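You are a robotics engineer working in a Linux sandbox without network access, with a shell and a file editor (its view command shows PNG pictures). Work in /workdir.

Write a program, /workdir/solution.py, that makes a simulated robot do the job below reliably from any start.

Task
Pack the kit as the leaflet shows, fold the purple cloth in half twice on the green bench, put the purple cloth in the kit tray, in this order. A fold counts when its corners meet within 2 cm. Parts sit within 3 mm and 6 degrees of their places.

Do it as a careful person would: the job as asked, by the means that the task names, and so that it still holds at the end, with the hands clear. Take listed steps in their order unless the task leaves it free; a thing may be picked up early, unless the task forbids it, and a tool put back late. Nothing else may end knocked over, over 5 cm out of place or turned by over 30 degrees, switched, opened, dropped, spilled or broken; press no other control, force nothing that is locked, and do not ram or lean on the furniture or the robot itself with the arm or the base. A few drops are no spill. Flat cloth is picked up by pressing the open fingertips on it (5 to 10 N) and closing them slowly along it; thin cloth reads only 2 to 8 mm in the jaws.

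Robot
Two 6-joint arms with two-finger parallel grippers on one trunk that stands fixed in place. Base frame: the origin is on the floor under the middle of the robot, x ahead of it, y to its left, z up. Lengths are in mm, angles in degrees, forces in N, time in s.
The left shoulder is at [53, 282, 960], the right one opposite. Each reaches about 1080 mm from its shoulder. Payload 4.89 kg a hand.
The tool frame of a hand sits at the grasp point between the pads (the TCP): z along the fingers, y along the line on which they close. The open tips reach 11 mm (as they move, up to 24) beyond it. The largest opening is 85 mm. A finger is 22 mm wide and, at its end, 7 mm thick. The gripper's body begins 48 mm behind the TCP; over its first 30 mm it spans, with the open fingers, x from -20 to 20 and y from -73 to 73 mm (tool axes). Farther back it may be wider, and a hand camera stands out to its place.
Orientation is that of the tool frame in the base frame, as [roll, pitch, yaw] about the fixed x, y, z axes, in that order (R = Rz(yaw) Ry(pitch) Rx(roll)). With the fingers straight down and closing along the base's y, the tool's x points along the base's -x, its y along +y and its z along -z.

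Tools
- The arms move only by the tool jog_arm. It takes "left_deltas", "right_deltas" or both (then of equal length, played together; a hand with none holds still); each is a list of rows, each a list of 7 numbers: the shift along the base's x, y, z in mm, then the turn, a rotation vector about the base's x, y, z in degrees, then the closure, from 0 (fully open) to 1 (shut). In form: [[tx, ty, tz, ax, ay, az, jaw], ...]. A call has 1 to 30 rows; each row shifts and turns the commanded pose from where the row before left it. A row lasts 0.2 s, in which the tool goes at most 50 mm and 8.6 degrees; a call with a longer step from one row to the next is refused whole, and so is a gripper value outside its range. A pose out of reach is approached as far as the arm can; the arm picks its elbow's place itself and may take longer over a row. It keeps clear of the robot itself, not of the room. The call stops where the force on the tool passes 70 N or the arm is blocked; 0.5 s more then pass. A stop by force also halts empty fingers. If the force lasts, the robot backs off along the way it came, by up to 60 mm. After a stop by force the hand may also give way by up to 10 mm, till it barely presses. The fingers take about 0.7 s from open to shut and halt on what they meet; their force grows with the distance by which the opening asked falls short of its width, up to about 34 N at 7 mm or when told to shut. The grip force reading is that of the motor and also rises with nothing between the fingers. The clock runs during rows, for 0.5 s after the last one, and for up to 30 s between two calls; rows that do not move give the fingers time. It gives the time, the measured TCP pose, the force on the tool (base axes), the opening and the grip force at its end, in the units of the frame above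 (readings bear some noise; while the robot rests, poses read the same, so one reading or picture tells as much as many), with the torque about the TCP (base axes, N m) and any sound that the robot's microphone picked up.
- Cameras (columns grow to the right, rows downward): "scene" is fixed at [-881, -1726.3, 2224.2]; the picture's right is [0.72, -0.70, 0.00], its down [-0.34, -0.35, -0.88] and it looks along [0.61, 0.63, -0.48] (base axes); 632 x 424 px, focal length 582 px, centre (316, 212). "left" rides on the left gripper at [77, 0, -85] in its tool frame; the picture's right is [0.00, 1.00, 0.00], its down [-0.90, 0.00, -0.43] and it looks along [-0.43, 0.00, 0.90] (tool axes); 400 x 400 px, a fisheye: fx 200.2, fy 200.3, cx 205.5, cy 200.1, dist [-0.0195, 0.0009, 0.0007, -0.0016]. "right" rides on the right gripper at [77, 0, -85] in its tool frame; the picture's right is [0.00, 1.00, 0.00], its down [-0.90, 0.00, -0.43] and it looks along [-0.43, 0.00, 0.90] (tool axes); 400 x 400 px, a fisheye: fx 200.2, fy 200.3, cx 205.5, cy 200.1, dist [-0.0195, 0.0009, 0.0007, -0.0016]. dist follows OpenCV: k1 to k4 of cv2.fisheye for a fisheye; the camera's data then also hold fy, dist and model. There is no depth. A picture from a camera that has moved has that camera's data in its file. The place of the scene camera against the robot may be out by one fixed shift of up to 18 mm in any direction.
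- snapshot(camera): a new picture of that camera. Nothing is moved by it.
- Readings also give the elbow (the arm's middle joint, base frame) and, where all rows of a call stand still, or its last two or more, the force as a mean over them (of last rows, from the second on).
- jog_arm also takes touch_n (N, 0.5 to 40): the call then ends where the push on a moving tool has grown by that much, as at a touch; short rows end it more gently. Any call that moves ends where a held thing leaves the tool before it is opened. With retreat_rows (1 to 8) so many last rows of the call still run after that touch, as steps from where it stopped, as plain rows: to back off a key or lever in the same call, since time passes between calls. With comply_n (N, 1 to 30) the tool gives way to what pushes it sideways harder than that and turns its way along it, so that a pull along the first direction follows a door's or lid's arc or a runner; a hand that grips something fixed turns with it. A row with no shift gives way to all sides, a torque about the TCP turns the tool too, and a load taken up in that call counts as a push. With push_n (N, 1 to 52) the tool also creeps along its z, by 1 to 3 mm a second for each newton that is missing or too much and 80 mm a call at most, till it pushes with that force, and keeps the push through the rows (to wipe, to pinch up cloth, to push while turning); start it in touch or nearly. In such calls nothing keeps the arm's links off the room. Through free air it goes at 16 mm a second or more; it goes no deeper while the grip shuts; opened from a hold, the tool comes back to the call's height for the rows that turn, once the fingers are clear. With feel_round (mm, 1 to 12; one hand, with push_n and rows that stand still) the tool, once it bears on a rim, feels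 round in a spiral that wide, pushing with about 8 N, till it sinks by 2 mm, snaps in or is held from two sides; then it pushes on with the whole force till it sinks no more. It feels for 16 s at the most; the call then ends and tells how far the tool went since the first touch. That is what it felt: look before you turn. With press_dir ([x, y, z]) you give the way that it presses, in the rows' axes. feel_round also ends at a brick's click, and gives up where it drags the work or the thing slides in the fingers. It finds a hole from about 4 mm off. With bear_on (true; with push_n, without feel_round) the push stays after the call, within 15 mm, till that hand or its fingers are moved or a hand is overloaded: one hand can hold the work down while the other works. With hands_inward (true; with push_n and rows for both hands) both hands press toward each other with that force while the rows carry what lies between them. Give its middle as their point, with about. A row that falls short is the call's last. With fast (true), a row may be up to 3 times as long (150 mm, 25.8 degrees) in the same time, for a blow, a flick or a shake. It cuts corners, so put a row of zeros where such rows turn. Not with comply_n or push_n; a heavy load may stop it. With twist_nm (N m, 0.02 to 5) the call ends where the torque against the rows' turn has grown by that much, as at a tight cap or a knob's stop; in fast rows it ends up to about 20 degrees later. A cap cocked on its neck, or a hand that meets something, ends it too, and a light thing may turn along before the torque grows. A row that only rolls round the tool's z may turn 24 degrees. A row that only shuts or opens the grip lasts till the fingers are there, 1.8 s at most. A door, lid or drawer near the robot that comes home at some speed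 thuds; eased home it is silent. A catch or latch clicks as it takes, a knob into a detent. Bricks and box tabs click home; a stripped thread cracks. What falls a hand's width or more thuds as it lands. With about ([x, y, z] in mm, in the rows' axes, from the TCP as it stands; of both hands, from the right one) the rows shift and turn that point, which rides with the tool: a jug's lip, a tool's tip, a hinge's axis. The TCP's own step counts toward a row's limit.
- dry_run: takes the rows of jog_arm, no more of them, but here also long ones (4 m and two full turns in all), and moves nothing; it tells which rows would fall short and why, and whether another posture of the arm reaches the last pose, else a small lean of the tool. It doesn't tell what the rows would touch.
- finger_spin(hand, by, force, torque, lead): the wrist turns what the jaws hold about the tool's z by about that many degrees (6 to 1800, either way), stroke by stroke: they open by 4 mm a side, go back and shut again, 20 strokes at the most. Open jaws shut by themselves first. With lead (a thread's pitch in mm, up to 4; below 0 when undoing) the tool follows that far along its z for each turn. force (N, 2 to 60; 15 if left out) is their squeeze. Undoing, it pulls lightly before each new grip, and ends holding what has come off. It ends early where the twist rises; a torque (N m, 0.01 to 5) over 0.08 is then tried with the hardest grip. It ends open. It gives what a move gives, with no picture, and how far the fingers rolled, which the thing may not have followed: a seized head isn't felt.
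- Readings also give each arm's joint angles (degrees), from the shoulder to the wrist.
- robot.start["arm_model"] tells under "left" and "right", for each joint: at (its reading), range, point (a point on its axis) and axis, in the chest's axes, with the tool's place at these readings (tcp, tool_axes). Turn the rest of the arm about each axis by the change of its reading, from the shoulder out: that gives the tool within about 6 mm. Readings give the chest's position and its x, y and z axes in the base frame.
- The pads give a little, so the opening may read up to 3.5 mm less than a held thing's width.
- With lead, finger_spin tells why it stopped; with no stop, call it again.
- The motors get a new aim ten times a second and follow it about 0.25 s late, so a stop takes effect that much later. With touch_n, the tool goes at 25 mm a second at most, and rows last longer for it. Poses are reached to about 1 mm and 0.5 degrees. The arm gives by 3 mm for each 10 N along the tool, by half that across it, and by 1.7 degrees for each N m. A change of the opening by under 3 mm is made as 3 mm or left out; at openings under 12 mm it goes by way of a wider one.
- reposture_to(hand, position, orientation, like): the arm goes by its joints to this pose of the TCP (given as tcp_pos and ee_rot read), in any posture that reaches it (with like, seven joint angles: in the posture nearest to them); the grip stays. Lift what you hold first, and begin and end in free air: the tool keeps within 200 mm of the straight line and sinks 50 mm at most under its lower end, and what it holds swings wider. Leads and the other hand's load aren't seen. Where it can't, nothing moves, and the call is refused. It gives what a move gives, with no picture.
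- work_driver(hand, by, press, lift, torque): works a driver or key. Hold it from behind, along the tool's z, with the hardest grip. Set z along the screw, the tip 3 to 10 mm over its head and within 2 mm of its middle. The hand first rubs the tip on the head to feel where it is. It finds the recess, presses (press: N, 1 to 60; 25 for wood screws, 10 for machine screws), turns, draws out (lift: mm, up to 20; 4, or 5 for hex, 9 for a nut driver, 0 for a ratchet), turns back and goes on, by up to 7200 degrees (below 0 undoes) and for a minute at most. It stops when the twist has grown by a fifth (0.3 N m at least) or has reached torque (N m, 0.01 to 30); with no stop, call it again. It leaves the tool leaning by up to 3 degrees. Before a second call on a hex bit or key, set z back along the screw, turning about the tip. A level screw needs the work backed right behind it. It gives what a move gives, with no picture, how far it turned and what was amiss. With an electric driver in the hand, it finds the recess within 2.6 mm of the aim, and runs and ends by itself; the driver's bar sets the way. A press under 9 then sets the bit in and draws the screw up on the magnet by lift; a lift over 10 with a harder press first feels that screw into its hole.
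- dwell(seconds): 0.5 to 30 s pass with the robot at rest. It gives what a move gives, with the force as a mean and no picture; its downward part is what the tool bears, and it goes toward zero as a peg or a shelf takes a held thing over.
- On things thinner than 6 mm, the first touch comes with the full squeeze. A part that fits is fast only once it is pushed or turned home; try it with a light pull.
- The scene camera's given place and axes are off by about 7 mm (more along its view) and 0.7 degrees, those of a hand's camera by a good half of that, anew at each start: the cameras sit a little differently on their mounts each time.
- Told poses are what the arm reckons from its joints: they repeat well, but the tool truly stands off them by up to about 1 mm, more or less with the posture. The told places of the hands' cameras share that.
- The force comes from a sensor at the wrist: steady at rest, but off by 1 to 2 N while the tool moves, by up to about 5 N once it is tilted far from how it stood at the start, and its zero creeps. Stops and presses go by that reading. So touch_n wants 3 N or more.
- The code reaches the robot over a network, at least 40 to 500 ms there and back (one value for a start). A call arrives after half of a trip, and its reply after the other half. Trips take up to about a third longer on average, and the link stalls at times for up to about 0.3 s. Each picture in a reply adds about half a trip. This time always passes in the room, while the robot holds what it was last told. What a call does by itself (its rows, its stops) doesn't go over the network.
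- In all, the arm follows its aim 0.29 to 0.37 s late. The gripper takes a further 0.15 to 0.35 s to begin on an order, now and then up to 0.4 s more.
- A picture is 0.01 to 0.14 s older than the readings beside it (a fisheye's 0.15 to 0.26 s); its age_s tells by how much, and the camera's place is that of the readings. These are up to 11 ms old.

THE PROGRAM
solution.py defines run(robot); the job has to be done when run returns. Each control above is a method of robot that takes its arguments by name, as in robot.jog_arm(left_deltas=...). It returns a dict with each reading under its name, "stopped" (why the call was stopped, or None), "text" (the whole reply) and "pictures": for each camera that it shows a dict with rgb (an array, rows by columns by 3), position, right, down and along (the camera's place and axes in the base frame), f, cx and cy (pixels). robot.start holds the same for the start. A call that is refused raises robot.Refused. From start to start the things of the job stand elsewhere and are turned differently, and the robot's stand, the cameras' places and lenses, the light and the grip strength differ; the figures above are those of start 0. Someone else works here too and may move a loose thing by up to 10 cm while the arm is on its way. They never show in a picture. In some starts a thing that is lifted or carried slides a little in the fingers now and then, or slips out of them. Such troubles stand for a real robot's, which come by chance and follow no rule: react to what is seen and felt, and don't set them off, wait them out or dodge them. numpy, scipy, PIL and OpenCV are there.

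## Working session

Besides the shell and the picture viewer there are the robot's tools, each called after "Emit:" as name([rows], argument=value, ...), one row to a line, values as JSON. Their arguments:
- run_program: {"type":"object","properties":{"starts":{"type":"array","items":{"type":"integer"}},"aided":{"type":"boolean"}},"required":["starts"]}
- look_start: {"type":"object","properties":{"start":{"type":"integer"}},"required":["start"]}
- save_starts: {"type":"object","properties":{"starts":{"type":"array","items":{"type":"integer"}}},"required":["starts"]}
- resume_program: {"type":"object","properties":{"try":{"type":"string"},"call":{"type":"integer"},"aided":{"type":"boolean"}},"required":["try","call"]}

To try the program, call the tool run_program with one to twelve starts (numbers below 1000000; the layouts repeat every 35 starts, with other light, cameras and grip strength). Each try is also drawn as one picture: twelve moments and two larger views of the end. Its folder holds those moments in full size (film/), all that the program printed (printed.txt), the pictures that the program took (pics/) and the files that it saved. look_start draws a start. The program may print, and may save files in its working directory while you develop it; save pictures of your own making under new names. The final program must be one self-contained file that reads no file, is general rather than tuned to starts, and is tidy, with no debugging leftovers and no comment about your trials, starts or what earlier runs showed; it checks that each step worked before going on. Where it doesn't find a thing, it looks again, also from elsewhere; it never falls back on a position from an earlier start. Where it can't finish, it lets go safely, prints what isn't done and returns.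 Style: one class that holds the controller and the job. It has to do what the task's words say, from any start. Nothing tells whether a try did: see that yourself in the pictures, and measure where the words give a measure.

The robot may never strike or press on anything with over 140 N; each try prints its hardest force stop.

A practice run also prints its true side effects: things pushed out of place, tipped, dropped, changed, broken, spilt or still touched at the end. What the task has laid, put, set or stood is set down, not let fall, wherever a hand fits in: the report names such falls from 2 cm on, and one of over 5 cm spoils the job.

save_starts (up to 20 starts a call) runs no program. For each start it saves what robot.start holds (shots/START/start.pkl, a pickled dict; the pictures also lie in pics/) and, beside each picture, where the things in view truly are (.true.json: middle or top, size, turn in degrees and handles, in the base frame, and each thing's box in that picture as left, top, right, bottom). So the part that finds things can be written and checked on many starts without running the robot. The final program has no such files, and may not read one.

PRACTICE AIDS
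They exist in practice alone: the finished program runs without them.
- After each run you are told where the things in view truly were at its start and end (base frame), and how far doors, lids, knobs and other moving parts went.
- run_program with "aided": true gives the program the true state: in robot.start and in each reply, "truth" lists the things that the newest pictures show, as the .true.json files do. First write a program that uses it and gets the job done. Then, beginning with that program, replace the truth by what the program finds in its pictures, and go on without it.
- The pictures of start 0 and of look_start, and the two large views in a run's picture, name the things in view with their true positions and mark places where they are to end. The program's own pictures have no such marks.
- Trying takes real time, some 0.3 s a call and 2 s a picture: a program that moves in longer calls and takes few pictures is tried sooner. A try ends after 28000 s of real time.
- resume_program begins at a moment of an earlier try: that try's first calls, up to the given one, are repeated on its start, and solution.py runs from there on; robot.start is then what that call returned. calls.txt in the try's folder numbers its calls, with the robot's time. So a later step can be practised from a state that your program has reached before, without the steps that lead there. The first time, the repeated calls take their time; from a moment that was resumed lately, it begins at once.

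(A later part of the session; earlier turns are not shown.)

```bash
cd /workdir && cat dev/r.py dev/s.py dev/u.py dev/v.py dev/c27.py; cat tools/vw4.py tools/vw5.py tools/va.py
```

```text
L='left'
def edge(b): return world(b)[1:]
def slide(b,p,a0,q,a1,g=80,look=None):
    b.move([{L:(P3(p,850),att(a0,0,0),g)}]); b.press({L:p},{L:att(a0,0,0)},g,7,z=741); z=b.pose(L)[0][2]
    q=np.atleast_2d(q); n=len(q)
    b.move([{L:(P3(q[i],z),att(a0+(a1-a0)*(i+1)/n,0,0),None)} for i in range(n)],step=12,turn=4,push_n=7,press_dir=[0,0,-1])
    b.move([{L:(P3(q[-1],800),None,None)},{L:(P3(q[-1]+[30,0],880),att(0,0,0),85)}])
def watch(b,y):
    E,wall=edge(b); b.move([{'right':([560,-120,950],att(0,20,0),85)},{'right':([E-50,y-190,850],att(55,50,0),None)}])
def ext(g): return 24-13*(g/85)**2
def take(b,y,T=75,g=50):
    E,_=edge(b); R=att(0,T,90); z=R[:,2]; dn=np.array([z[2],0,-z[0]])
    def low(x,h,g): return {L:(np.array([E+x,y,h])-z*ext(g)-dn*g/2,R,g)}
    b.move([{L:([E-20,y,860],att(0,20,60),g)},{L:([E-90,y,790],R,None)},low(-50,708,g),low(-5,708,g)],step=30)
    b.move([low(-3,736,g)],step=10); b.snap('right','under'); b.snap(L,'under')
    b.move([{**low(-2,740,g/2),'n':4},{**low(-2,741,0),'n':4},{'n':3}])
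    print('   took',b.last['left_finger_gap'],b.last['left_contact_force']); b.snap('right','took')
def tip(p,R): return {L:(np.array(p,float)-R[:,2]*24,R,None)}
def flip(b,C,s,hgt,oh=24):
    E,wall=edge(b); p=C[:,:2].mean(0); d=unit((C[0]+C[3]-C[1]-C[2])[:2]); n=np.array([d[1],-d[0]]); m=p-n*62
    yc=wall+150; slide(b,m,ang(n),[[E+135,yc],[E+130-oh,yc]],-90); C=pr1(b,'spun'); watch(b,yc)
    near,far=(C[1]+C[2])/2,(C[0]+C[3])/2; y=near[1]+s; bite=E-2-near[0]; take(b,y)
    xc=far[0]-130; R=130-bite
    for th in (25,50,75,100,125,150):
        seg=tip([xc-R*np.cos(np.radians(th))*(1 if th<90 else .95),y,743+hgt*R*np.sin(np.radians(th))],att(0,np.clip(80-th*.9,-15,50),90))
        b.move([seg],step=12)
        if th in (75,150): b.snap('right',f'arc{th}')
    C=corners(b,L,'arc'); far=(C[0]+C[3])/2; now=(C[1]+C[2])/2; print('   bite',round(bite),'far',I(far-[xc+130,y-s,741]),'held',I(now-far))
    y+=far[1]-near[1]; T=min(t for t in range(-30,1,3) if ik(L,tip([far[0]-bite,y,750],att(0,t,90))[L][0],att(0,t,90))[0]<803); A=att(0,T,90)
    b.move([tip([far[0]-bite-4,y,768],A),tip([far[0]-bite,y,750],A)],step=8); b.snap('right','laid'); pr2(b,'laid')
    b.move([{L:(None,None,14),'n':3}]); q=b.pose(L)[0]
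    b.move([{L:(q+[18,0,10],None,None)},{L:(q+[22,0,50],None,None)}],step=8)
    b.move([{L:([far[0]-40,yc,880],att(0,0,0),85)}]); return pr2(b,'f2')
def fold2m(b,C,bias,inn,lay):
    g=85; w,p,n,d,A=grab2(b,C,g,9,bias,inn,rows=12); watch(b,p[1]-40); hang=90
    b.tips([w(0,800,0),w(-40,741+hang+30,10)],step=12); pr2(b,'hang'); b.snap('right','hang')
    way={'long':[w(-50,741+hang+14,15),w(30,741+hang-25,30),w(85,772,45),w(105,753,45)],
         'vert':[w(-40,741+hang-12,10),w(10,741+hang-35,30),w(50,772,45),w(70,753,45)]}[lay]
    b.tips(way[:2],step=10); b.snap('right','mid'); b.tips(way[2:],step=10); pr2(b,'laid'); b.snap('right','laid')
    b.move([{L:(None,None,20),'n':2}]); q=b.pose(L)[0]
    b.move([{L:(q+P3(d*45,18),None,None)},{L:(q+P3(d*55,60),None,None)}],step=15)
    b.move([{L:(P3(p+n*10+d*20,880),A,85)}]); return pr2(b,'f2')
def carry3(b,C,s,oh=24):
    E,wall=edge(b); k=C[:,:2].mean(0); c=np.array(b.t['centre'][:2]); a=ang(k-c); a0=(a+45+45)%90-45
    rot=(-135-a+180)%360-180; a0=a0+(45 if rot<-120 else 0)
    c2=np.array([E-oh+np.linalg.norm(k-c)*.707,wall+150]); slide(b,c,a0,c2,a0+rot,g=70); C=pr2(b,'edge')
    k=C.mean(0); y=k[1]+s; bite=E-2-k[0]; watch(b,y); take(b,y)
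    b.move([tip([E+15,y,775],att(0,55,90)),tip([E+70,y,860],att(0,15,90)),tip([E+80,y,930],att(0,0,90))],step=15); b.snap('right','hang3')
    b.move([{'right':([560,-120,950],att(0,20,0),85)}])
    t=b.truth('kit tray',b.snap('scene','s'),key='top'); yaw=(t['yaw']+180)%180-90; c=np.array(t['top'][:2]); R=rz(yaw)[:2,:2]
    def w(y,z,l): return tip(P3(c+R@[s-64,y],745+z),att(yaw-90,l,90))
    b.move([w(-60,185,10)],step=25); pr2(b,'hang3')
    b.move([w(-80,138,15),w(-10,80,22),w(45,25,22),w(60,8,22)],step=10); pr2(b,'laid3')
    b.move([{L:(None,None,18),'n':3}]); q=b.pose(L)[0]
    b.move([{L:(q+P3(R@[0,14],12),None,None)},{L:(q+P3(R@[0,18],55),None,None)}],step=8)
    b.move([{L:(P3(c+[30,0],880),att(0,0,0),85)}]); pr2(b,'f3'); print('   bite',round(bite),'in tray',I((np.array(b.t['centre'][:2])-c)),b.t['top_z'])
def prc(b,tag,n,d):
    C=corners(b,'left',tag); M=C-C.mean(0); z=I(C[:,2]-741)
    print('  ',tag,spread(C),'a',I(M[:,:2]@n),'l',I(M[:,:2]@d),*(['z',z] if max(z)>5 or min(z)<-2 else []),b.t['lies_open']); return C
def lay_y(b,p,n,d,A,sg,u,style):
    def w(x,z,l): return {L:(P3(p+n*25-sg*d*x,z),about(P3(n,0),sg*l)@A)}
    b.tips([w(0,830,0),w(80,885-u,-10)],step=15)
    if style=='old': b.tips([w(80,852-u,-10),w(20,826-u,-25),w(-35+u,770,-45),w(-52+u,753,-45)],step=10)
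    else: b.tips([w(130,875-u,-15),w(40,826-u,-30),w(-35+u,770,-45),w(-52+u,753,-45)],step=10)
    return prc(b,style+'%+d'%sg,n,d)
def lay_e(b,A,sg,u,z=752):
    E,wall=edge(b); y=wall+150+sg*25; A=att(90*sg,0,0)
    def w(x,z,l): return {L:(P3([E+x,y],z),ry(l)@A)}
    q=b.pose(L)[0]; b.move([{L:(P3(q,900),None,None)}],step=15)
    b.tips([w(-30,870,0),w(-30,z+10,10)],step=20)
    b.tips([w(10,z+6,25),w(130-u,z,35)],step=10)
    return prc(b,'edge%+d'%sg,np.array([0,sg*1.]),np.array([-sg*1.,0]))
def back(b,p,A):
    q=b.pose(L)[0]; b.move([{L:(P3(q,890),None,None)},{L:(P3(p,900),A,None)}],step=15)
def hop(b,C,g,way,off,tag,f=9):
    k=C[:,:2].mean(0); c=np.array(b.t['centre'][:2]); sx,sy=np.sign(k-c); a0=0 if way=='y' else -90; A=att(a0,0,0)
    p=c+np.array([sx*off[0],sy*off[1]]); X,Y=np.array([1.,0]),np.array([0,1.])
    b.pinch({L:p},{L:A},g,f,n=12,z=747); print('   hop',g,way,off,'gap',b.last['left_finger_gap'])
    b.tips([{L:(P3(p,800),A)},{L:(P3(p,850),A)}],step=12); prc(b,'hang'+tag,X,Y)
    b.tips([{L:(P3(p,754),A)}],step=10)
    b.move([{L:(None,None,None),'n':5}],push_n=5,press_dir=[0,0,-1])
    b.move([{L:(None,None,g),'n':14}],push_n=5,press_dir=[0,0,-1]); q=b.pose(L)[0]
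    b.move([{L:(q+[0,0,40],None,None)},{L:(P3(c+[30,0],880),att(0,0,0),85)}],step=20); return prc(b,'hop'+tag,X,Y)
def prp(b,tag,z=False):
    C=corners(b,'left',tag); print(' ',tag,I((C[0]-C[3])[:3 if z else 2]),I((C[1]-C[2])[:3 if z else 2]),end=''); return C
def slay(b,C,way,g,inn,s,tilt,keep):
    C=C[:,:2]; d=unit(C[0]+C[3]-C[1]-C[2]); n=np.array([d[1],-d[0]]); al=way=='along'; A=att(ang(n)+(-90 if al else 0),0,0)
    off=-n*inn-d*(s if al else s+g/2); p=(C[0]+C[3])/2+off; Lf=259-s-(0 if al else g)
    watch(b,p[1]-100)
    b.pinch({L:p},{L:A},g,9,n=12,z=741); b.tips([{L:(P3(p,760),A)}],step=15); print(' ',way,g,inn,s,tilt,keep,'gap',b.last['left_finger_gap'],end=''); prp(b,'bite2')
    def w(y,z,l): return {L:(P3(p+d*y,z),about(P3(n,0),l)@A)}
    t=tilt if al else -tilt*.5; y0=0 if al else g/2
    b.tips([w(-30,820,tilt*.3),w(-110+y0,741+Lf+20,t),w(y0,741+Lf+20,t)],step=15); prp(b,'hang',1); b.snap('right','hang')
    H=Lf-130
    b.tips([w(y0-15,741+Lf-3,t),w(y0-70,741+Lf-35,t),w(y0-175,741+H+8,t)],step=10); C=prp(b,'half'); b.snap('right','half')
    q=(C[1]+C[2])[:2]/2+off; e=(n if al else d)*g/2*keep; cr=p+d*(y0-175)
    b.tips([{L:(P3(cr*.4+(q+e)*.6,741+H*.6+12),about(P3(n,0),tilt*.5)@A)},{L:(P3(q+e,764),A)}],step=10); prp(b,'over'); b.snap('right','over')
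    b.tips([{L:(P3(q+e,750),A)}],step=10)
    b.move([{L:(None,None,None),'n':5}],push_n=5,press_dir=[0,0,-1])
    b.move([{L:(b.pose(L)[0]-P3(e,0),None,g),'n':14}],push_n=5,press_dir=[0,0,-1]); r=b.pose(L)[0]
    b.move([{L:(r+[0,0,40],None,None)},{L:(P3(q+[30,-40],880),att(0,0,0),85)}],step=20); print(); b.snap('right','f2'); return prc(b,'f2',n,d)
SG={'left':-1,'right':1}
def side_y(b):
    E,wall=edge(b); return min(wall+150,-420+np.sqrt(1040**2-(E+120)**2)+48)
def over(b,C,oh):
    E,wall=edge(b); p=C[:,:2].mean(0); d=unit((C[0]+C[3]-C[1]-C[2])[:2]); n=np.array([d[1],-d[0]]); m=p-n*62; yc=side_y(b)
    slide(b,m,ang(n)-90,[[E+135,wall+160],[E+135,wall+150],[E+135,yc]],0,g=80); C=prp(b,'spun')
    near,far=(C[0]+C[3])[:2]/2,(C[1]+C[2])[:2]/2; n=unit(far-near); d=np.array([-n[1],n[0]]); m=near+n*(oh+25)-d*66
    slide(b,m,ang(n),[E+25,yc],0,g=80); C=prp(b,'over',1); print(' at',I(C[0]-[E,yc,740]),I(C[3]-[E,yc,740])); return C
def hatt(h,br,lean,roll): return att(SG[h]*br,lean,(0 if h=='left' else -180)-SG[h]*roll)
def side(b,yl,yr,zt,bite,br=52,lean=80,g=48,r0=14,unwind=(-60,60)):
    E,wall=edge(b); ys={'left':yl-bite,'right':yr+bite}; x=E+6
    A={h:hatt(h,br,lean,r0) for h in H}
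    def w(back,dy,gap): return {h:(np.array([x,ys[h]-SG[h]*dy,zt])-A[h][:,2]*(24+back),A[h],gap) for h in H}
    b.move([{'right':([560,-50,950],att(60,20,r),None)} for r in unwind]+[{'left':([E-40,ys['left']+120,850],hatt('left',br,35,0),g),'right':([E-60,ys['right']-160,860],hatt('right',br,40,r0),g)},w(70,12,g)],step=30)
    b.move([w(25,10,g),w(-3,0,g)],step=10,touch_n=8); F=[I(b.last[h+'_contact_force']) for h in H]; b.r.dwell(seconds=.5); b.snap('right','under')
    b.move([{**w(0,0,0),'n':6},{'n':3}]); print('  took',[b.last[h+'_finger_gap'] for h in H],F,end=''); C=prp(b,'took',1)
    p,R=b.pose(L); print(' in tool',*[I((c-p)@R) for c in C if c[2]<735])
    return ys,C
def flip2(b,C,ys,zt,rl,rr,zr,sq,wd,br=52,lean=80,r0=14,bl=75):
    E,wall=edge(b); far0=far=(C[1]+C[2])/2; xc=far[0]-130; mid=(ys['left']+ys['right'])/2
    def w(x,z,roll,u,sq=0):
        return {h:tip([x,ys[h]+SG[h]*sq,z if h=='left' else max(z,741+zr*(u>.5))],hatt(h,br+((bl if h=='left' else 58)-br)*u,lean+(48-lean)*min(1,1.3*u),min(roll,rl if h=='left' else rr)))[L] for h in H}
    F=[]
    for seg in ([w(E-22,zt+6,r0+20,0,sq*.3),w(E-30,735,90,.1,sq)],[w(E-22,775,135,.2,sq),w(E+15,815,165,.35,sq)],[w(xc,838,185,.5,sq)]):
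        b.move(seg,step=12); F.append(I(b.last['left_contact_force'][1]))
    b.snap('right','arc'); C=prp(b,'arc',1); far=(C[1]+C[2])/2; print(' Fy',F,'far moved',I(far-far0))
    e=far[1]-22-ys['left']
    for h in H: ys[h]+=e
    b.move([w(xc+65,805,215,.8,sq*.8),w(far[0]-20,772,270,1,sq*.4),w(far[0]-12,754,270,1,2)],step=10); b.snap('right','laid'); X,Y=np.eye(2); prc(b,'laid',X,Y); print('   F',[I(b.last[h+'_contact_force']) for h in H],'far moved',I(np.mean(b.t['own_corners'][1:3],0)-far),'j6',b.last['left_joint angles'][-1])
    b.move([{**{h:(None,None,14) for h in H},'n':3}])
    b.move([{h:(b.pose(h)[0]+[wd[0],-SG[h]*wd[1],wd[2]],None,None) for h in H},{h:(b.pose(h)[0]+[wd[0],-SG[h]*(wd[1]+20),60],None,None) for h in H}],step=8)
    b.move([{'left':([E+100,mid+60,880],hatt('left',30,20,100),None),'right':([600,-50,950],att(60,20,-90),None)},{'left':([E+150,mid,880],att(0,0,0),85)}]); return prc(b,'f2',X,Y)
def fold2s(b,C,oh,bite,zr,sq,wd):
    C=over(b,C,oh); k=(C[0]+C[3])/2; zt=min(k[2]+11,688); ys,C=side(b,k[1],k[1]-132,zt,bite); return flip2(b,C,ys,zt,255,260,zr,sq,wd)
def creep(b,C,ohs):
    E,wall=edge(b); k=C[:,:2].mean(0); x=k[0]-130; y=k[1]-66
    for oh in ohs:
        m=np.array([max(x+70,E+30),y]); dx=E-oh-x; m[0]=max(m[0],E+20-dx); slide(b,m,0,m+[dx,0],0); x+=dx; C=prc(b,'oh%d'%oh,*np.eye(2)); print('    corner x',I(C[:,0].mean()-E),'want',I(x+130-E))
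    return C
def run(robot):
    b=B(robot); k=layout(b); b.tray=b.truth('kit tray',key='top')
    dx,*V={21:((6.5,0),60,26,20,12,(10,24,6)),22:((6.5,2),62,26,20,12,(20,16,6)),10:((9,0),62,30,20,12,(4,28,4)),14:((9,2),62,26,45,16,(10,24,6)),6:((4,0),62,30,45,8,(20,16,6)),25:((11,0),60,26,45,12,(10,24,6))}[k]
    C=fold1(b,dx=dx); C=fold2s(b,C,*V)
    if spread(C)<50 and k in(21,14): creep(b,C,(55,65,72))
import sys,glob; sys.path[:0]=['/workdir/tools']
from geo import *; from mont import mont
# vw4.py RUN scale starts(comma) tags...
ims=[];labs=[]
for s in sys.argv[3].split(','):
    for tag in sys.argv[4:]:
        fs=sorted(glob.glob(f'/workdir/runs/{sys.argv[1]}_start{s}/v*_{tag}.pkl'))
        ims.append(load(fs[-1])['rgb'][30:300,20:380] if fs else np.zeros((270,360,3),np.uint8)); labs.append(f'{s} {tag}')
n=len(sys.argv[4:]); mont(ims,'/workdir/tmp/a.png',n if n>3 else 2*n if n>1 else 6,float(sys.argv[2]),labels=labs)
import sys,glob; sys.path[:0]=['/workdir/tools']
from geo import *; from mont import mont
# vw5.py RUN scale starts(comma) cam_tag... (full pictures; right camera turned upright)
ims=[];labs=[]
for s in sys.argv[3].split(','):
    for tag in sys.argv[4:]:
        fs=sorted(glob.glob(f'/workdir/runs/{sys.argv[1]}_start{s}/v*_{tag}.pkl'))
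        im=load(fs[-1])['rgb'] if fs else np.zeros((400,400,3),np.uint8)
        ims.append(np.ascontiguousarray(im[::-1,::-1][70:370,50:350] if tag.startswith('right') else im[30:330,50:350])); labs.append(f'{s} {tag}')
n=len(sys.argv[4:]); mont(ims,'/workdir/tmp/a.png',n if n>3 else 2*n if n>1 else 6,float(sys.argv[2]),labels=labs)
import sys,glob; sys.path[:0]=['/workdir/tools']
from geo import *; from mont import mont
# va.py dir cols scale [tags] : all pictures of a try
ims=[];labs=[]
for f in sorted(glob.glob(f'/workdir/runs/{sys.argv[1]}/v*.pkl')):
    if sys.argv[4:] and not any(t in f for t in sys.argv[4:]): continue
    p=load(f); im=p['rgb']
    if p['cam']=='scene':
        c=project(p,[680,330,780]).astype(int); im=cv2.resize(im[c[1]-45:c[1]+45,c[0]-45:c[0]+45],(400,400),interpolation=cv2.INTER_CUBIC)
    ims.append(im); labs.append(f.split('/')[-1][1:-4])
mont(ims,'/workdir/tmp/a.png',int(sys.argv[2]),float(sys.argv[3]),labels=labs)
```

```bash
cd /workdir && cat src/p0_head.py src/p1_move.py src/p2_see.py src/p3_plan.py
```

```text
"""Packs the sewing kit as its leaflet shows, folds the cloth twice and lays it in the tray."""
from dataclasses import dataclass
from itertools import combinations

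import cv2
import numpy as np
from scipy import ndimage
from scipy.optimize import least_squares, linear_sum_assignment
from scipy.spatial.transform import Rotation

HANDS = ("left", "right")
UP = np.array([0.0, 0.0, 1.0])
CAMERA = np.array([77.0, 0.0, -85.0])       # a hand's camera in its tool frame

# Sizes of the things, in mm. In the tray's frame u runs along the rack, to the right as the
# leaflet draws it, and v from the cloth's compartment toward the rack.
BENCH = 740.0
TRAY_HALF = np.array([112.0, 145.0])
TRAY_RIM, RACK_TOP, PEG_TOP, TRAY_FLOOR = BENCH + 38, BENCH + 24, BENCH + 58, BENCH + 5
HOLE_RADIUS = 11.75
SLOTS_U = 42.0 * np.arange(-2, 3)
COMPARTMENT_V, COMPARTMENT_HALF = -59.0, np.array([106.0, 80.0])
KINDS = {
    "spool": dict(radius=17.0, height=52.0, row_v=111.5, bite=8.0, seat=RACK_TOP),
    "tube": dict(radius=12.0, height=56.0, row_v=50.0, bite=5.0, seat=TRAY_FLOOR),
}
LEAFLET_LEAN = 28.0
CARRY = BENCH + 86      # the level of a carried part's foot: over everything on the bench
PAD_SPOTS = ((0, 7), (0, 13), (4, 17))      # where on a pad to take a part: across it, along it
JAW_PLAY = 3.0          # between each open finger and a part


class Failure(Exception):
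    """A step could not be done."""


@dataclass
class View:
    """A hand camera's picture, with the place and the axes (as rows) that it was taken from."""
    rgb: np.ndarray
    origin: np.ndarray
    axes: np.ndarray
    lens: dict


@dataclass(eq=False)
class Part:
    """A spool or a tube: where it stands, on which level, and the slot that it belongs in."""
    kind: str
    colour: np.ndarray
    xy: np.ndarray
    foot: float = BENCH
    slot: int = -1
    seated: bool = False

    @property
    def radius(self):
        return KINDS[self.kind]["radius"]

    @property
    def height(self):
        return KINDS[self.kind]["height"]

    @property
    def top(self):
        return self.foot + self.height


def unit(v):
    return np.asarray(v, float) / np.linalg.norm(v)


def at(xy, z):
    """Points of the plan, raised to the height z."""
    xy = np.asarray(xy, float)[..., :2]
    return np.concatenate([xy, np.broadcast_to(z, xy.shape[:-1])[..., None]], -1)


def heading(degrees):
    a = np.radians(degrees)
    return np.stack([np.cos(a), np.sin(a)], -1)


def bearing(v):
    return float(np.degrees(np.arctan2(v[1], v[0])))


def turn(axis, degrees):
    return Rotation.from_rotvec(np.asarray(axis, float) * degrees, degrees=True).as_matrix()


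def attitude(toward, lean, flipped=False):
    """Tool axes for fingers that lean toward a bearing and close across it.

    The camera is below the leaning hand, or on top of it when flipped.
    """
    down = np.diag([1.0, -1.0, -1.0]) if flipped else np.diag([-1.0, 1.0, -1.0])
    return turn(UP, toward) @ turn([0, -1, 0], lean) @ down


def chroma(rgb):
    """Red and blue against green, as log ratios: the colour apart from the light's strength."""
    log = np.log(np.maximum(rgb, 0) + 10.0)
    return log[..., [0, 2]] - log[..., 1:2]


def warmth(rgb):
    return chroma(rgb) @ np.float32([1, -1])


def yellowness(rgb):
    return np.maximum(np.minimum(rgb[..., 0], rgb[..., 1]) - rgb[..., 2], 0)


class KitPacker:
    """The controller of the two arms and the job that they do."""

    def __init__(self, robot):
        self.robot = robot
        self.reading = robot.start
        self.gap = {hand: 85.0 for hand in HANDS}
        self.mount = {hand: np.zeros(6) for hand in HANDS}
        self.parts = []
        self.tray_middle = self.tray_axes = self.leaflet_foot = None

    # ------------------------------------------------------------------ moving

    def pose(self, hand):
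        axes = Rotation.from_euler("xyz", self.reading[hand + "_ee_rot"], degrees=True).as_matrix()
        return np.array(self.reading[hand + "_tcp_pos"], float), axes

    def play(self, *legs, step=45.0, twist=8.0, **options):
        """Moves through the legs and tells whether the hands got to the end of them.

        A leg maps hands to (position, axes, gap), where None keeps what is; under "rows" it may
        name the least number of rows that it lasts.
        """
        hands = [hand for hand in HANDS if any(hand in leg for leg in legs)]
        now = {hand: (*self.pose(hand), self.gap[hand]) for hand in hands}
        rows = {hand: [] for hand in hands}
        for leg in legs:
            count, changes = leg.get("rows", 1), {}
            for hand in hands:
                old = now[hand]
                new = now[hand] = [o if n is None else n for o, n in zip(old, leg.get(hand, old))]
                shift = np.asarray(new[0], float) - old[0]
                swing = Rotation.from_matrix(new[1] @ old[1].T).as_rotvec(degrees=True)
                count = int(np.ceil(max(count, np.linalg.norm(shift) / step, np.linalg.norm(swing) / twist)))
                changes[hand] = np.r_[shift, swing], old[2], new[2]
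            for hand, (change, old_gap, new_gap) in changes.items():
                for gap in np.linspace(old_gap, new_gap, count + 1)[1:]:
                    rows[hand].append([*(change / count).tolist(), float(np.clip(1 - gap / 85, 0, 1))])
        for hand in hands:
            self.gap[hand] = now[hand][2]
        for first in range(0, len(rows[hands[0]]), 30):
            deltas = {hand + "_deltas": rows[hand][first:first + 30] for hand in hands}
            self.reading = self.robot.jog_arm(**deltas, **options)
            if self.reading["stopped"] or any("out of reach" in key for key in self.reading):
                return False
        return True

    def go(self, hand, position=None, axes=None, gap=None, rows=1, **options):
        return self.play({hand: (position, axes, gap), "rows": rows}, **options)

    def settle(self, hand, position, axes):
        """Takes out what is left of a move's error."""
        for _ in range(3):
            here, turned = self.pose(hand)
            if (np.linalg.norm(here - position) < 0.3
                    and Rotation.from_matrix(turned @ axes.T).magnitude() < np.radians(0.2)):
                break
            self.go(hand, position, axes, rows=2)

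    def look(self, hand):
        self.reading = self.robot.dwell(seconds=0.5)        # a picture lags, so come to rest first
        return self.as_view(hand, self.robot.snapshot(camera=hand)["pictures"][hand])

    def look_from(self, hand, place, axes):
        """Brings the hand's camera to a place, or as near to it as the arm gets, and looks."""
        self.go(hand, np.asarray(place, float) - axes @ CAMERA, axes)
        return self.look(hand)

    @staticmethod
    def in_reach(hand, position, axes):
        """Whether the arm gets to the pose without being stretched out or wound up at the wrist."""
        side = 1 if hand == "left" else -1
        wrist = position - 241.8 * axes[:, 2] - [60, 420 * side, 960]
        across = np.hypot(*wrist[:2])
        if across < 250:
            return False
        forward = at(heading(bearing(wrist) + side * np.degrees(np.arcsin(133.7 / across))), 0)
        link = unit(np.cross(axes[:, 2], np.cross(UP, forward)))
        forearm = wrist - 100 * link
        roll = np.degrees(np.arctan2(axes[:, 1] @ link, -axes[:, 0] @ link))
        return bool(np.hypot(forearm @ forward, forearm[2]) < 803 and -120 < roll < 170)

    # ------------------------------------------------------------------ seeing

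    def as_view(self, hand, picture):
        """The picture with the camera's place corrected by the mount's measured error."""
        axes = np.array([picture[k] for k in ("right", "down", "along")], float)
        origin, axes = self.remount(np.array(picture["position"], float), axes, self.mount[hand])
        return View(np.asarray(picture["rgb"], np.float32), origin, axes, picture)

    @staticmethod
    def remount(origin, axes, error):
        return origin + error[:3] @ axes, turn(error[3:], 1) @ axes

    @staticmethod
    def sample(view, points):
        """The colours in which a two-dimensional array of points in the room appears."""
        q = (points - view.origin) @ view.axes.T
        off_axis = np.hypot(q[..., 0], q[..., 1]) + 1e-9
        angle = np.arctan2(off_axis, q[..., 2])
        lens = view.lens
        spread = angle * np.polyval([*lens["dist"][::-1], 1.0], angle ** 2) / off_axis
        cols = (lens["cx"] + lens["f"] * spread * q[..., 0]).astype(np.float32)
        rows = (lens["cy"] + lens["fy"] * spread * q[..., 1]).astype(np.float32)
        return cv2.remap(view.rgb, cols, rows, cv2.INTER_CUBIC)

    def plan_view(self, view, z, middle, half, step=1.0):
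        """The picture laid out on the level z, and the x and y of each of its pixels."""
        span = np.arange(-half, half + step, step)
        grid = np.stack(np.meshgrid(span, span, indexing="ij"), -1) + middle[:2]
        return self.sample(view, at(grid, z)), grid

    @staticmethod
    def ring_mean(image, inner, outer):
        span = np.arange(-int(outer) - 1, int(outer) + 2)
        r = np.hypot(span[:, None], span)
        kernel = np.clip(np.minimum(r - inner, outer - r) + 0.5, 0, 1).astype(np.float32)
        return cv2.filter2D(image, -1, kernel / kernel.sum())

    @staticmethod
    def peaks(score, least, grid, most=14):
        found = np.argwhere((score == ndimage.maximum_filter(score, 21)) & (score > least))
        found = found[np.argsort(-score[tuple(found.T)])][:most]
        return [grid[tuple(k)] for k in found]

    def ring_colour(self, view, xy, z, radii):
        points = xy + np.asarray(radii, float)[:, None, None] * heading(np.arange(0, 360, 15))
        return np.median(self.sample(view, at(points, z)).reshape(-1, 3), 0)

    def fit_circle(self, view, kind, xy, z):
        """The middle of a hole or of a part's top near xy, from its edges; None if there is none."""
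        xy = np.array(xy[:2], float)
        start = xy.copy()
        offsets = np.arange(-6, 6.01, 0.25)
        edges = {"hole": [(HOLE_RADIUS, 1)], "tube": [(11.8, 1)], "spool": [(8.9, -1), (14.0, 1)]}[kind]
        faint = {"hole": 0.1, "tube": 2.0, "spool": 0.4}[kind]
        for window in (4.0, 2.5, 1.5, 1.2):
            spokes = heading(np.arange(0, 360, 7.5))
            if kind == "tube":      # toward the camera the cap's side hides the edge of its top
                away = (xy - view.origin[:2]) / (view.origin[2] - z)
                spokes = spokes[spokes @ away > -0.03]
                own = self.ring_colour(view, xy, z, [2, 4, 6])
            misses, strengths = [], []
            for radius, sign in edges:
                rgb = self.sample(view, at(xy + spokes[:, None] * (radius + offsets)[:, None], z))
                if kind == "tube":
                    level = np.linalg.norm(rgb - own, axis=-1)
                    level += 60 * np.linalg.norm(chroma(rgb) - chroma(own), axis=-1)
                else:
                    level = yellowness(rgb) if kind == "spool" else np.sqrt(np.maximum(rgb.sum(-1), 1))
                slope = np.maximum(sign * ndimage.gaussian_filter1d(level, 1.5, order=1), 0)
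                weight = (slope * np.exp(-0.5 * (offsets / window) ** 2)) ** 4 + 1e-12
                misses.append(weight @ offsets / weight.sum(1))
                strengths.append(weight.max(1) ** 0.25)
            misses, strengths = np.concatenate(misses), np.concatenate(strengths)
            terms = np.c_[np.tile(spokes, (len(edges), 1)), np.repeat(np.eye(len(edges)), len(spokes), 0)]
            clear = np.minimum(strengths / min(np.median(strengths), 3 * faint), 1)
            weight = clear
            for _ in range(6):
                normal = terms.T @ (terms * weight[:, None]) + np.diag([0.1, 0.1] + [4.0] * len(edges))
                fit = np.linalg.solve(normal, terms.T @ (weight * misses))
                left = misses - terms @ fit
                weight = clear / (1 + (left / 0.4) ** 2)
            xy += fit[:2]
        on_circle = np.mean((np.abs(left) < 0.7) & (clear > 0.3))
        self.dbg = (on_circle, fit[2:], np.median(strengths))
        if (on_circle < 0.65 or np.abs(fit[2:]).max() > 1.3 or np.median(strengths) < faint
                or np.linalg.norm(xy - start) > 9):
            return None
        return xy

    def find_holes(self, view, middle, half):
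        image, grid = self.plan_view(view, RACK_TOP, middle, half)
        light = np.log(np.maximum(image.mean(-1), 0) + 10)
        around = self.ring_mean(light, 13.5, 16.5)
        uneven = np.sqrt(np.maximum(self.ring_mean(light ** 2, 13.5, 16.5) - around ** 2, 0))
        score = around - self.ring_mean(light, -1, 10) - 1.5 * uneven
        fits = [self.fit_circle(view, "hole", xy, RACK_TOP) for xy in self.peaks(score, 0.25, grid)]
        return [xy for xy in fits if xy is not None]

    def find_tops(self, view, kind, foot, middle, half):
        """The parts of one kind that stand upright on the level foot, as (xy, colour)."""
        z = foot + KINDS[kind]["height"]
        image, grid = self.plan_view(view, z, middle, half)
        if kind == "spool":
            span = np.arange(-16, 17)
            r = np.hypot(span[:, None], span)
            rings = np.exp(-0.5 * ((r - 7.3) / 1.8) ** 2) + 0.7 * np.exp(-0.5 * ((r - 15.2) / 1.5) ** 2)
            rings = np.where(r < 16.5, rings - rings[r < 16.5].mean(), 0).astype(np.float32)
            yellow = yellowness(image)
            spread = self.ring_mean(yellow ** 2, -1, 16.5) - self.ring_mean(yellow, -1, 16.5) ** 2
            score = cv2.filter2D(yellow, -1, rings / np.sqrt((rings ** 2).sum() * (r < 16.5).sum()))
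            guesses = self.peaks(score / np.sqrt(np.maximum(spread, 0) + 9), 0.35, grid)
        else:
            tint = chroma(image)
            inside = self.ring_mean(tint, -1, 9.5)
            uneven = np.sqrt(np.maximum(self.ring_mean(tint ** 2, -1, 9.5) - inside ** 2, 0).sum(-1))
            contrast = np.linalg.norm(inside - self.ring_mean(tint, 13, 17), axis=-1)
            guesses = self.peaks(contrast - 1.5 * uneven, 0.12, grid, 24)
        tops = []
        for guess in guesses:
            xy = self.fit_circle(view, kind, guess, z)
            if xy is None or any(np.linalg.norm(xy - other) < 15 for other, _ in tops):
                continue
            colour = self.top_colour(view, kind, xy, z)
            if colour is not None:
                tops.append((xy, colour))
        return tops

    def top_colour(self, view, kind, xy, z):
        """The tint of a part's top and, for a spool, its lightness against its own yellow ring."""
        if kind == "tube":
            rgb = self.ring_colour(view, xy, z, [2, 5, 8])
            return np.r_[chroma(rgb), 0.0] if np.linalg.norm(chroma(rgb)) > 0.45 else None
        rgb = self.ring_colour(view, xy, z, [11, 12])
        ring = self.ring_colour(view, xy, z, [7, 8])
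        return np.r_[chroma(rgb), np.log((rgb.mean() + 10) / (ring.mean() + 10))]

    # ------------------------------------------------------------------ planning grasps

    def on_tray(self, u, v):
        return self.tray_middle + np.stack(np.broadcast_arrays(u, v), -1) @ self.tray_axes

    def slot_place(self, kind, slot):
        return self.on_tray(SLOTS_U[slot], KINDS[kind]["row_v"])

    @staticmethod
    def hand_shape(gap):
        """Points on the outside of a hand, in its tool frame."""
        half = gap / 2
        blocks = [  # half width, inner and outer side, from and to along the fingers
            (11, half, half + 7, -15, 22), (14, half + 5, half + 22, -30, -18), (18, half, half + 30, -48, -32),
            (20, 0, max(half + 30, 62), -78, -48), (42, 0, 45, -160, -80), (60, 0, 60, -290, -170)]
        points = [[x, side * y, z] for width, inner, outer, back, front in blocks for side in (-1, 1)
                  for x in (-width, 0, width) for y in (inner, outer) for z in np.linspace(back, front, 5)]
        return np.array(points + [CAMERA + 22 * side * d for d in np.eye(3) for side in (-1, 1)])

    def clearance(self, part, xy, points):
        """The room between points of a hand and everything but the part, which is to stand at xy."""
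        posts = [(*other.xy, other.radius, other.top) for other in self.parts if other is not part]
        posts += [(*peg, 5, PEG_TOP) for peg in self.slot_place("spool", np.arange(5))
                  if np.linalg.norm(peg - xy) > 10]
        posts = np.array(posts)[:, None]
        low = points[points[:, 2] < CARRY + 10]
        by_posts = np.maximum(np.linalg.norm(low[:, :2] - posts[..., :2], axis=-1) - posts[..., 2],
                              low[:, 2] - posts[..., 3])
        outside = (np.abs((low[:, :2] - self.tray_middle) @ self.tray_axes.T) - TRAY_HALF).max(1)
        by_walls = np.maximum(np.maximum(outside, -outside - 6), low[:, 2] - TRAY_RIM)
        leaflet = self.leaflet_foot - 8 + (points[:, 2] - BENCH) * np.tan(np.radians(LEAFLET_LEAN))
        return float(min(by_posts.min(), by_walls.min(), (leaflet - points[:, 0]).min()))

    def best_approach(self, hand, part, xy, top, lean, grip):
        """The most room that a hand can have with the part's top at a place, and its axes for that."""
        flipped = hand == "right"
        shape = self.hand_shape(2 * part.radius + 2 * JAW_PLAY)
        best = (-np.inf, None)
        for toward in range(10, 131, 5) if flipped else range(-120, 31, 5):
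            axes = attitude(toward, lean, flipped)
            tcp = at(xy, top) - axes @ grip
            if self.in_reach(hand, tcp, axes) and self.in_reach(hand, tcp + 80 * UP, axes):
                room = self.clearance(part, xy, tcp + shape @ axes.T)
                room = min(room, 6) + 0.05 * min(room, 20) - 0.004 * abs(abs(toward) - 65)
                if room > best[0]:
                    best = (room, axes)
        return best

    def plan_transfer(self, hand, part, xy, foot):
        """How to take the part and stand it at xy: the tool's axes at either end, which have one
        lean so that the part stays upright, and the place of the part's top in the tool frame."""
        best = (1.0, None)
        flipped = hand == "right"
        for lean in range(15, 51, 5) if flipped else (5, 15, 25):
            up = attitude(0, lean, flipped)[2]
            for rank, (across, along) in enumerate(PAD_SPOTS):
                grip = np.array([across if flipped else -across, 0, along]) + KINDS[part.kind]["bite"] * up
                room_to, put = self.best_approach(hand, part, xy, foot + part.height, lean, grip)
                if room_to > best[0]:
                    room_from, take = self.best_approach(hand, part, part.xy, part.top, lean, grip)
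                    worth = min(room_from, room_to) - 0.03 * abs(lean - 35) - 0.7 * rank
                    if worth > best[0]:
                        best = (worth, (take, put, grip))
                        self.dbg = min(room_from, room_to), rank
        return best[1]
```

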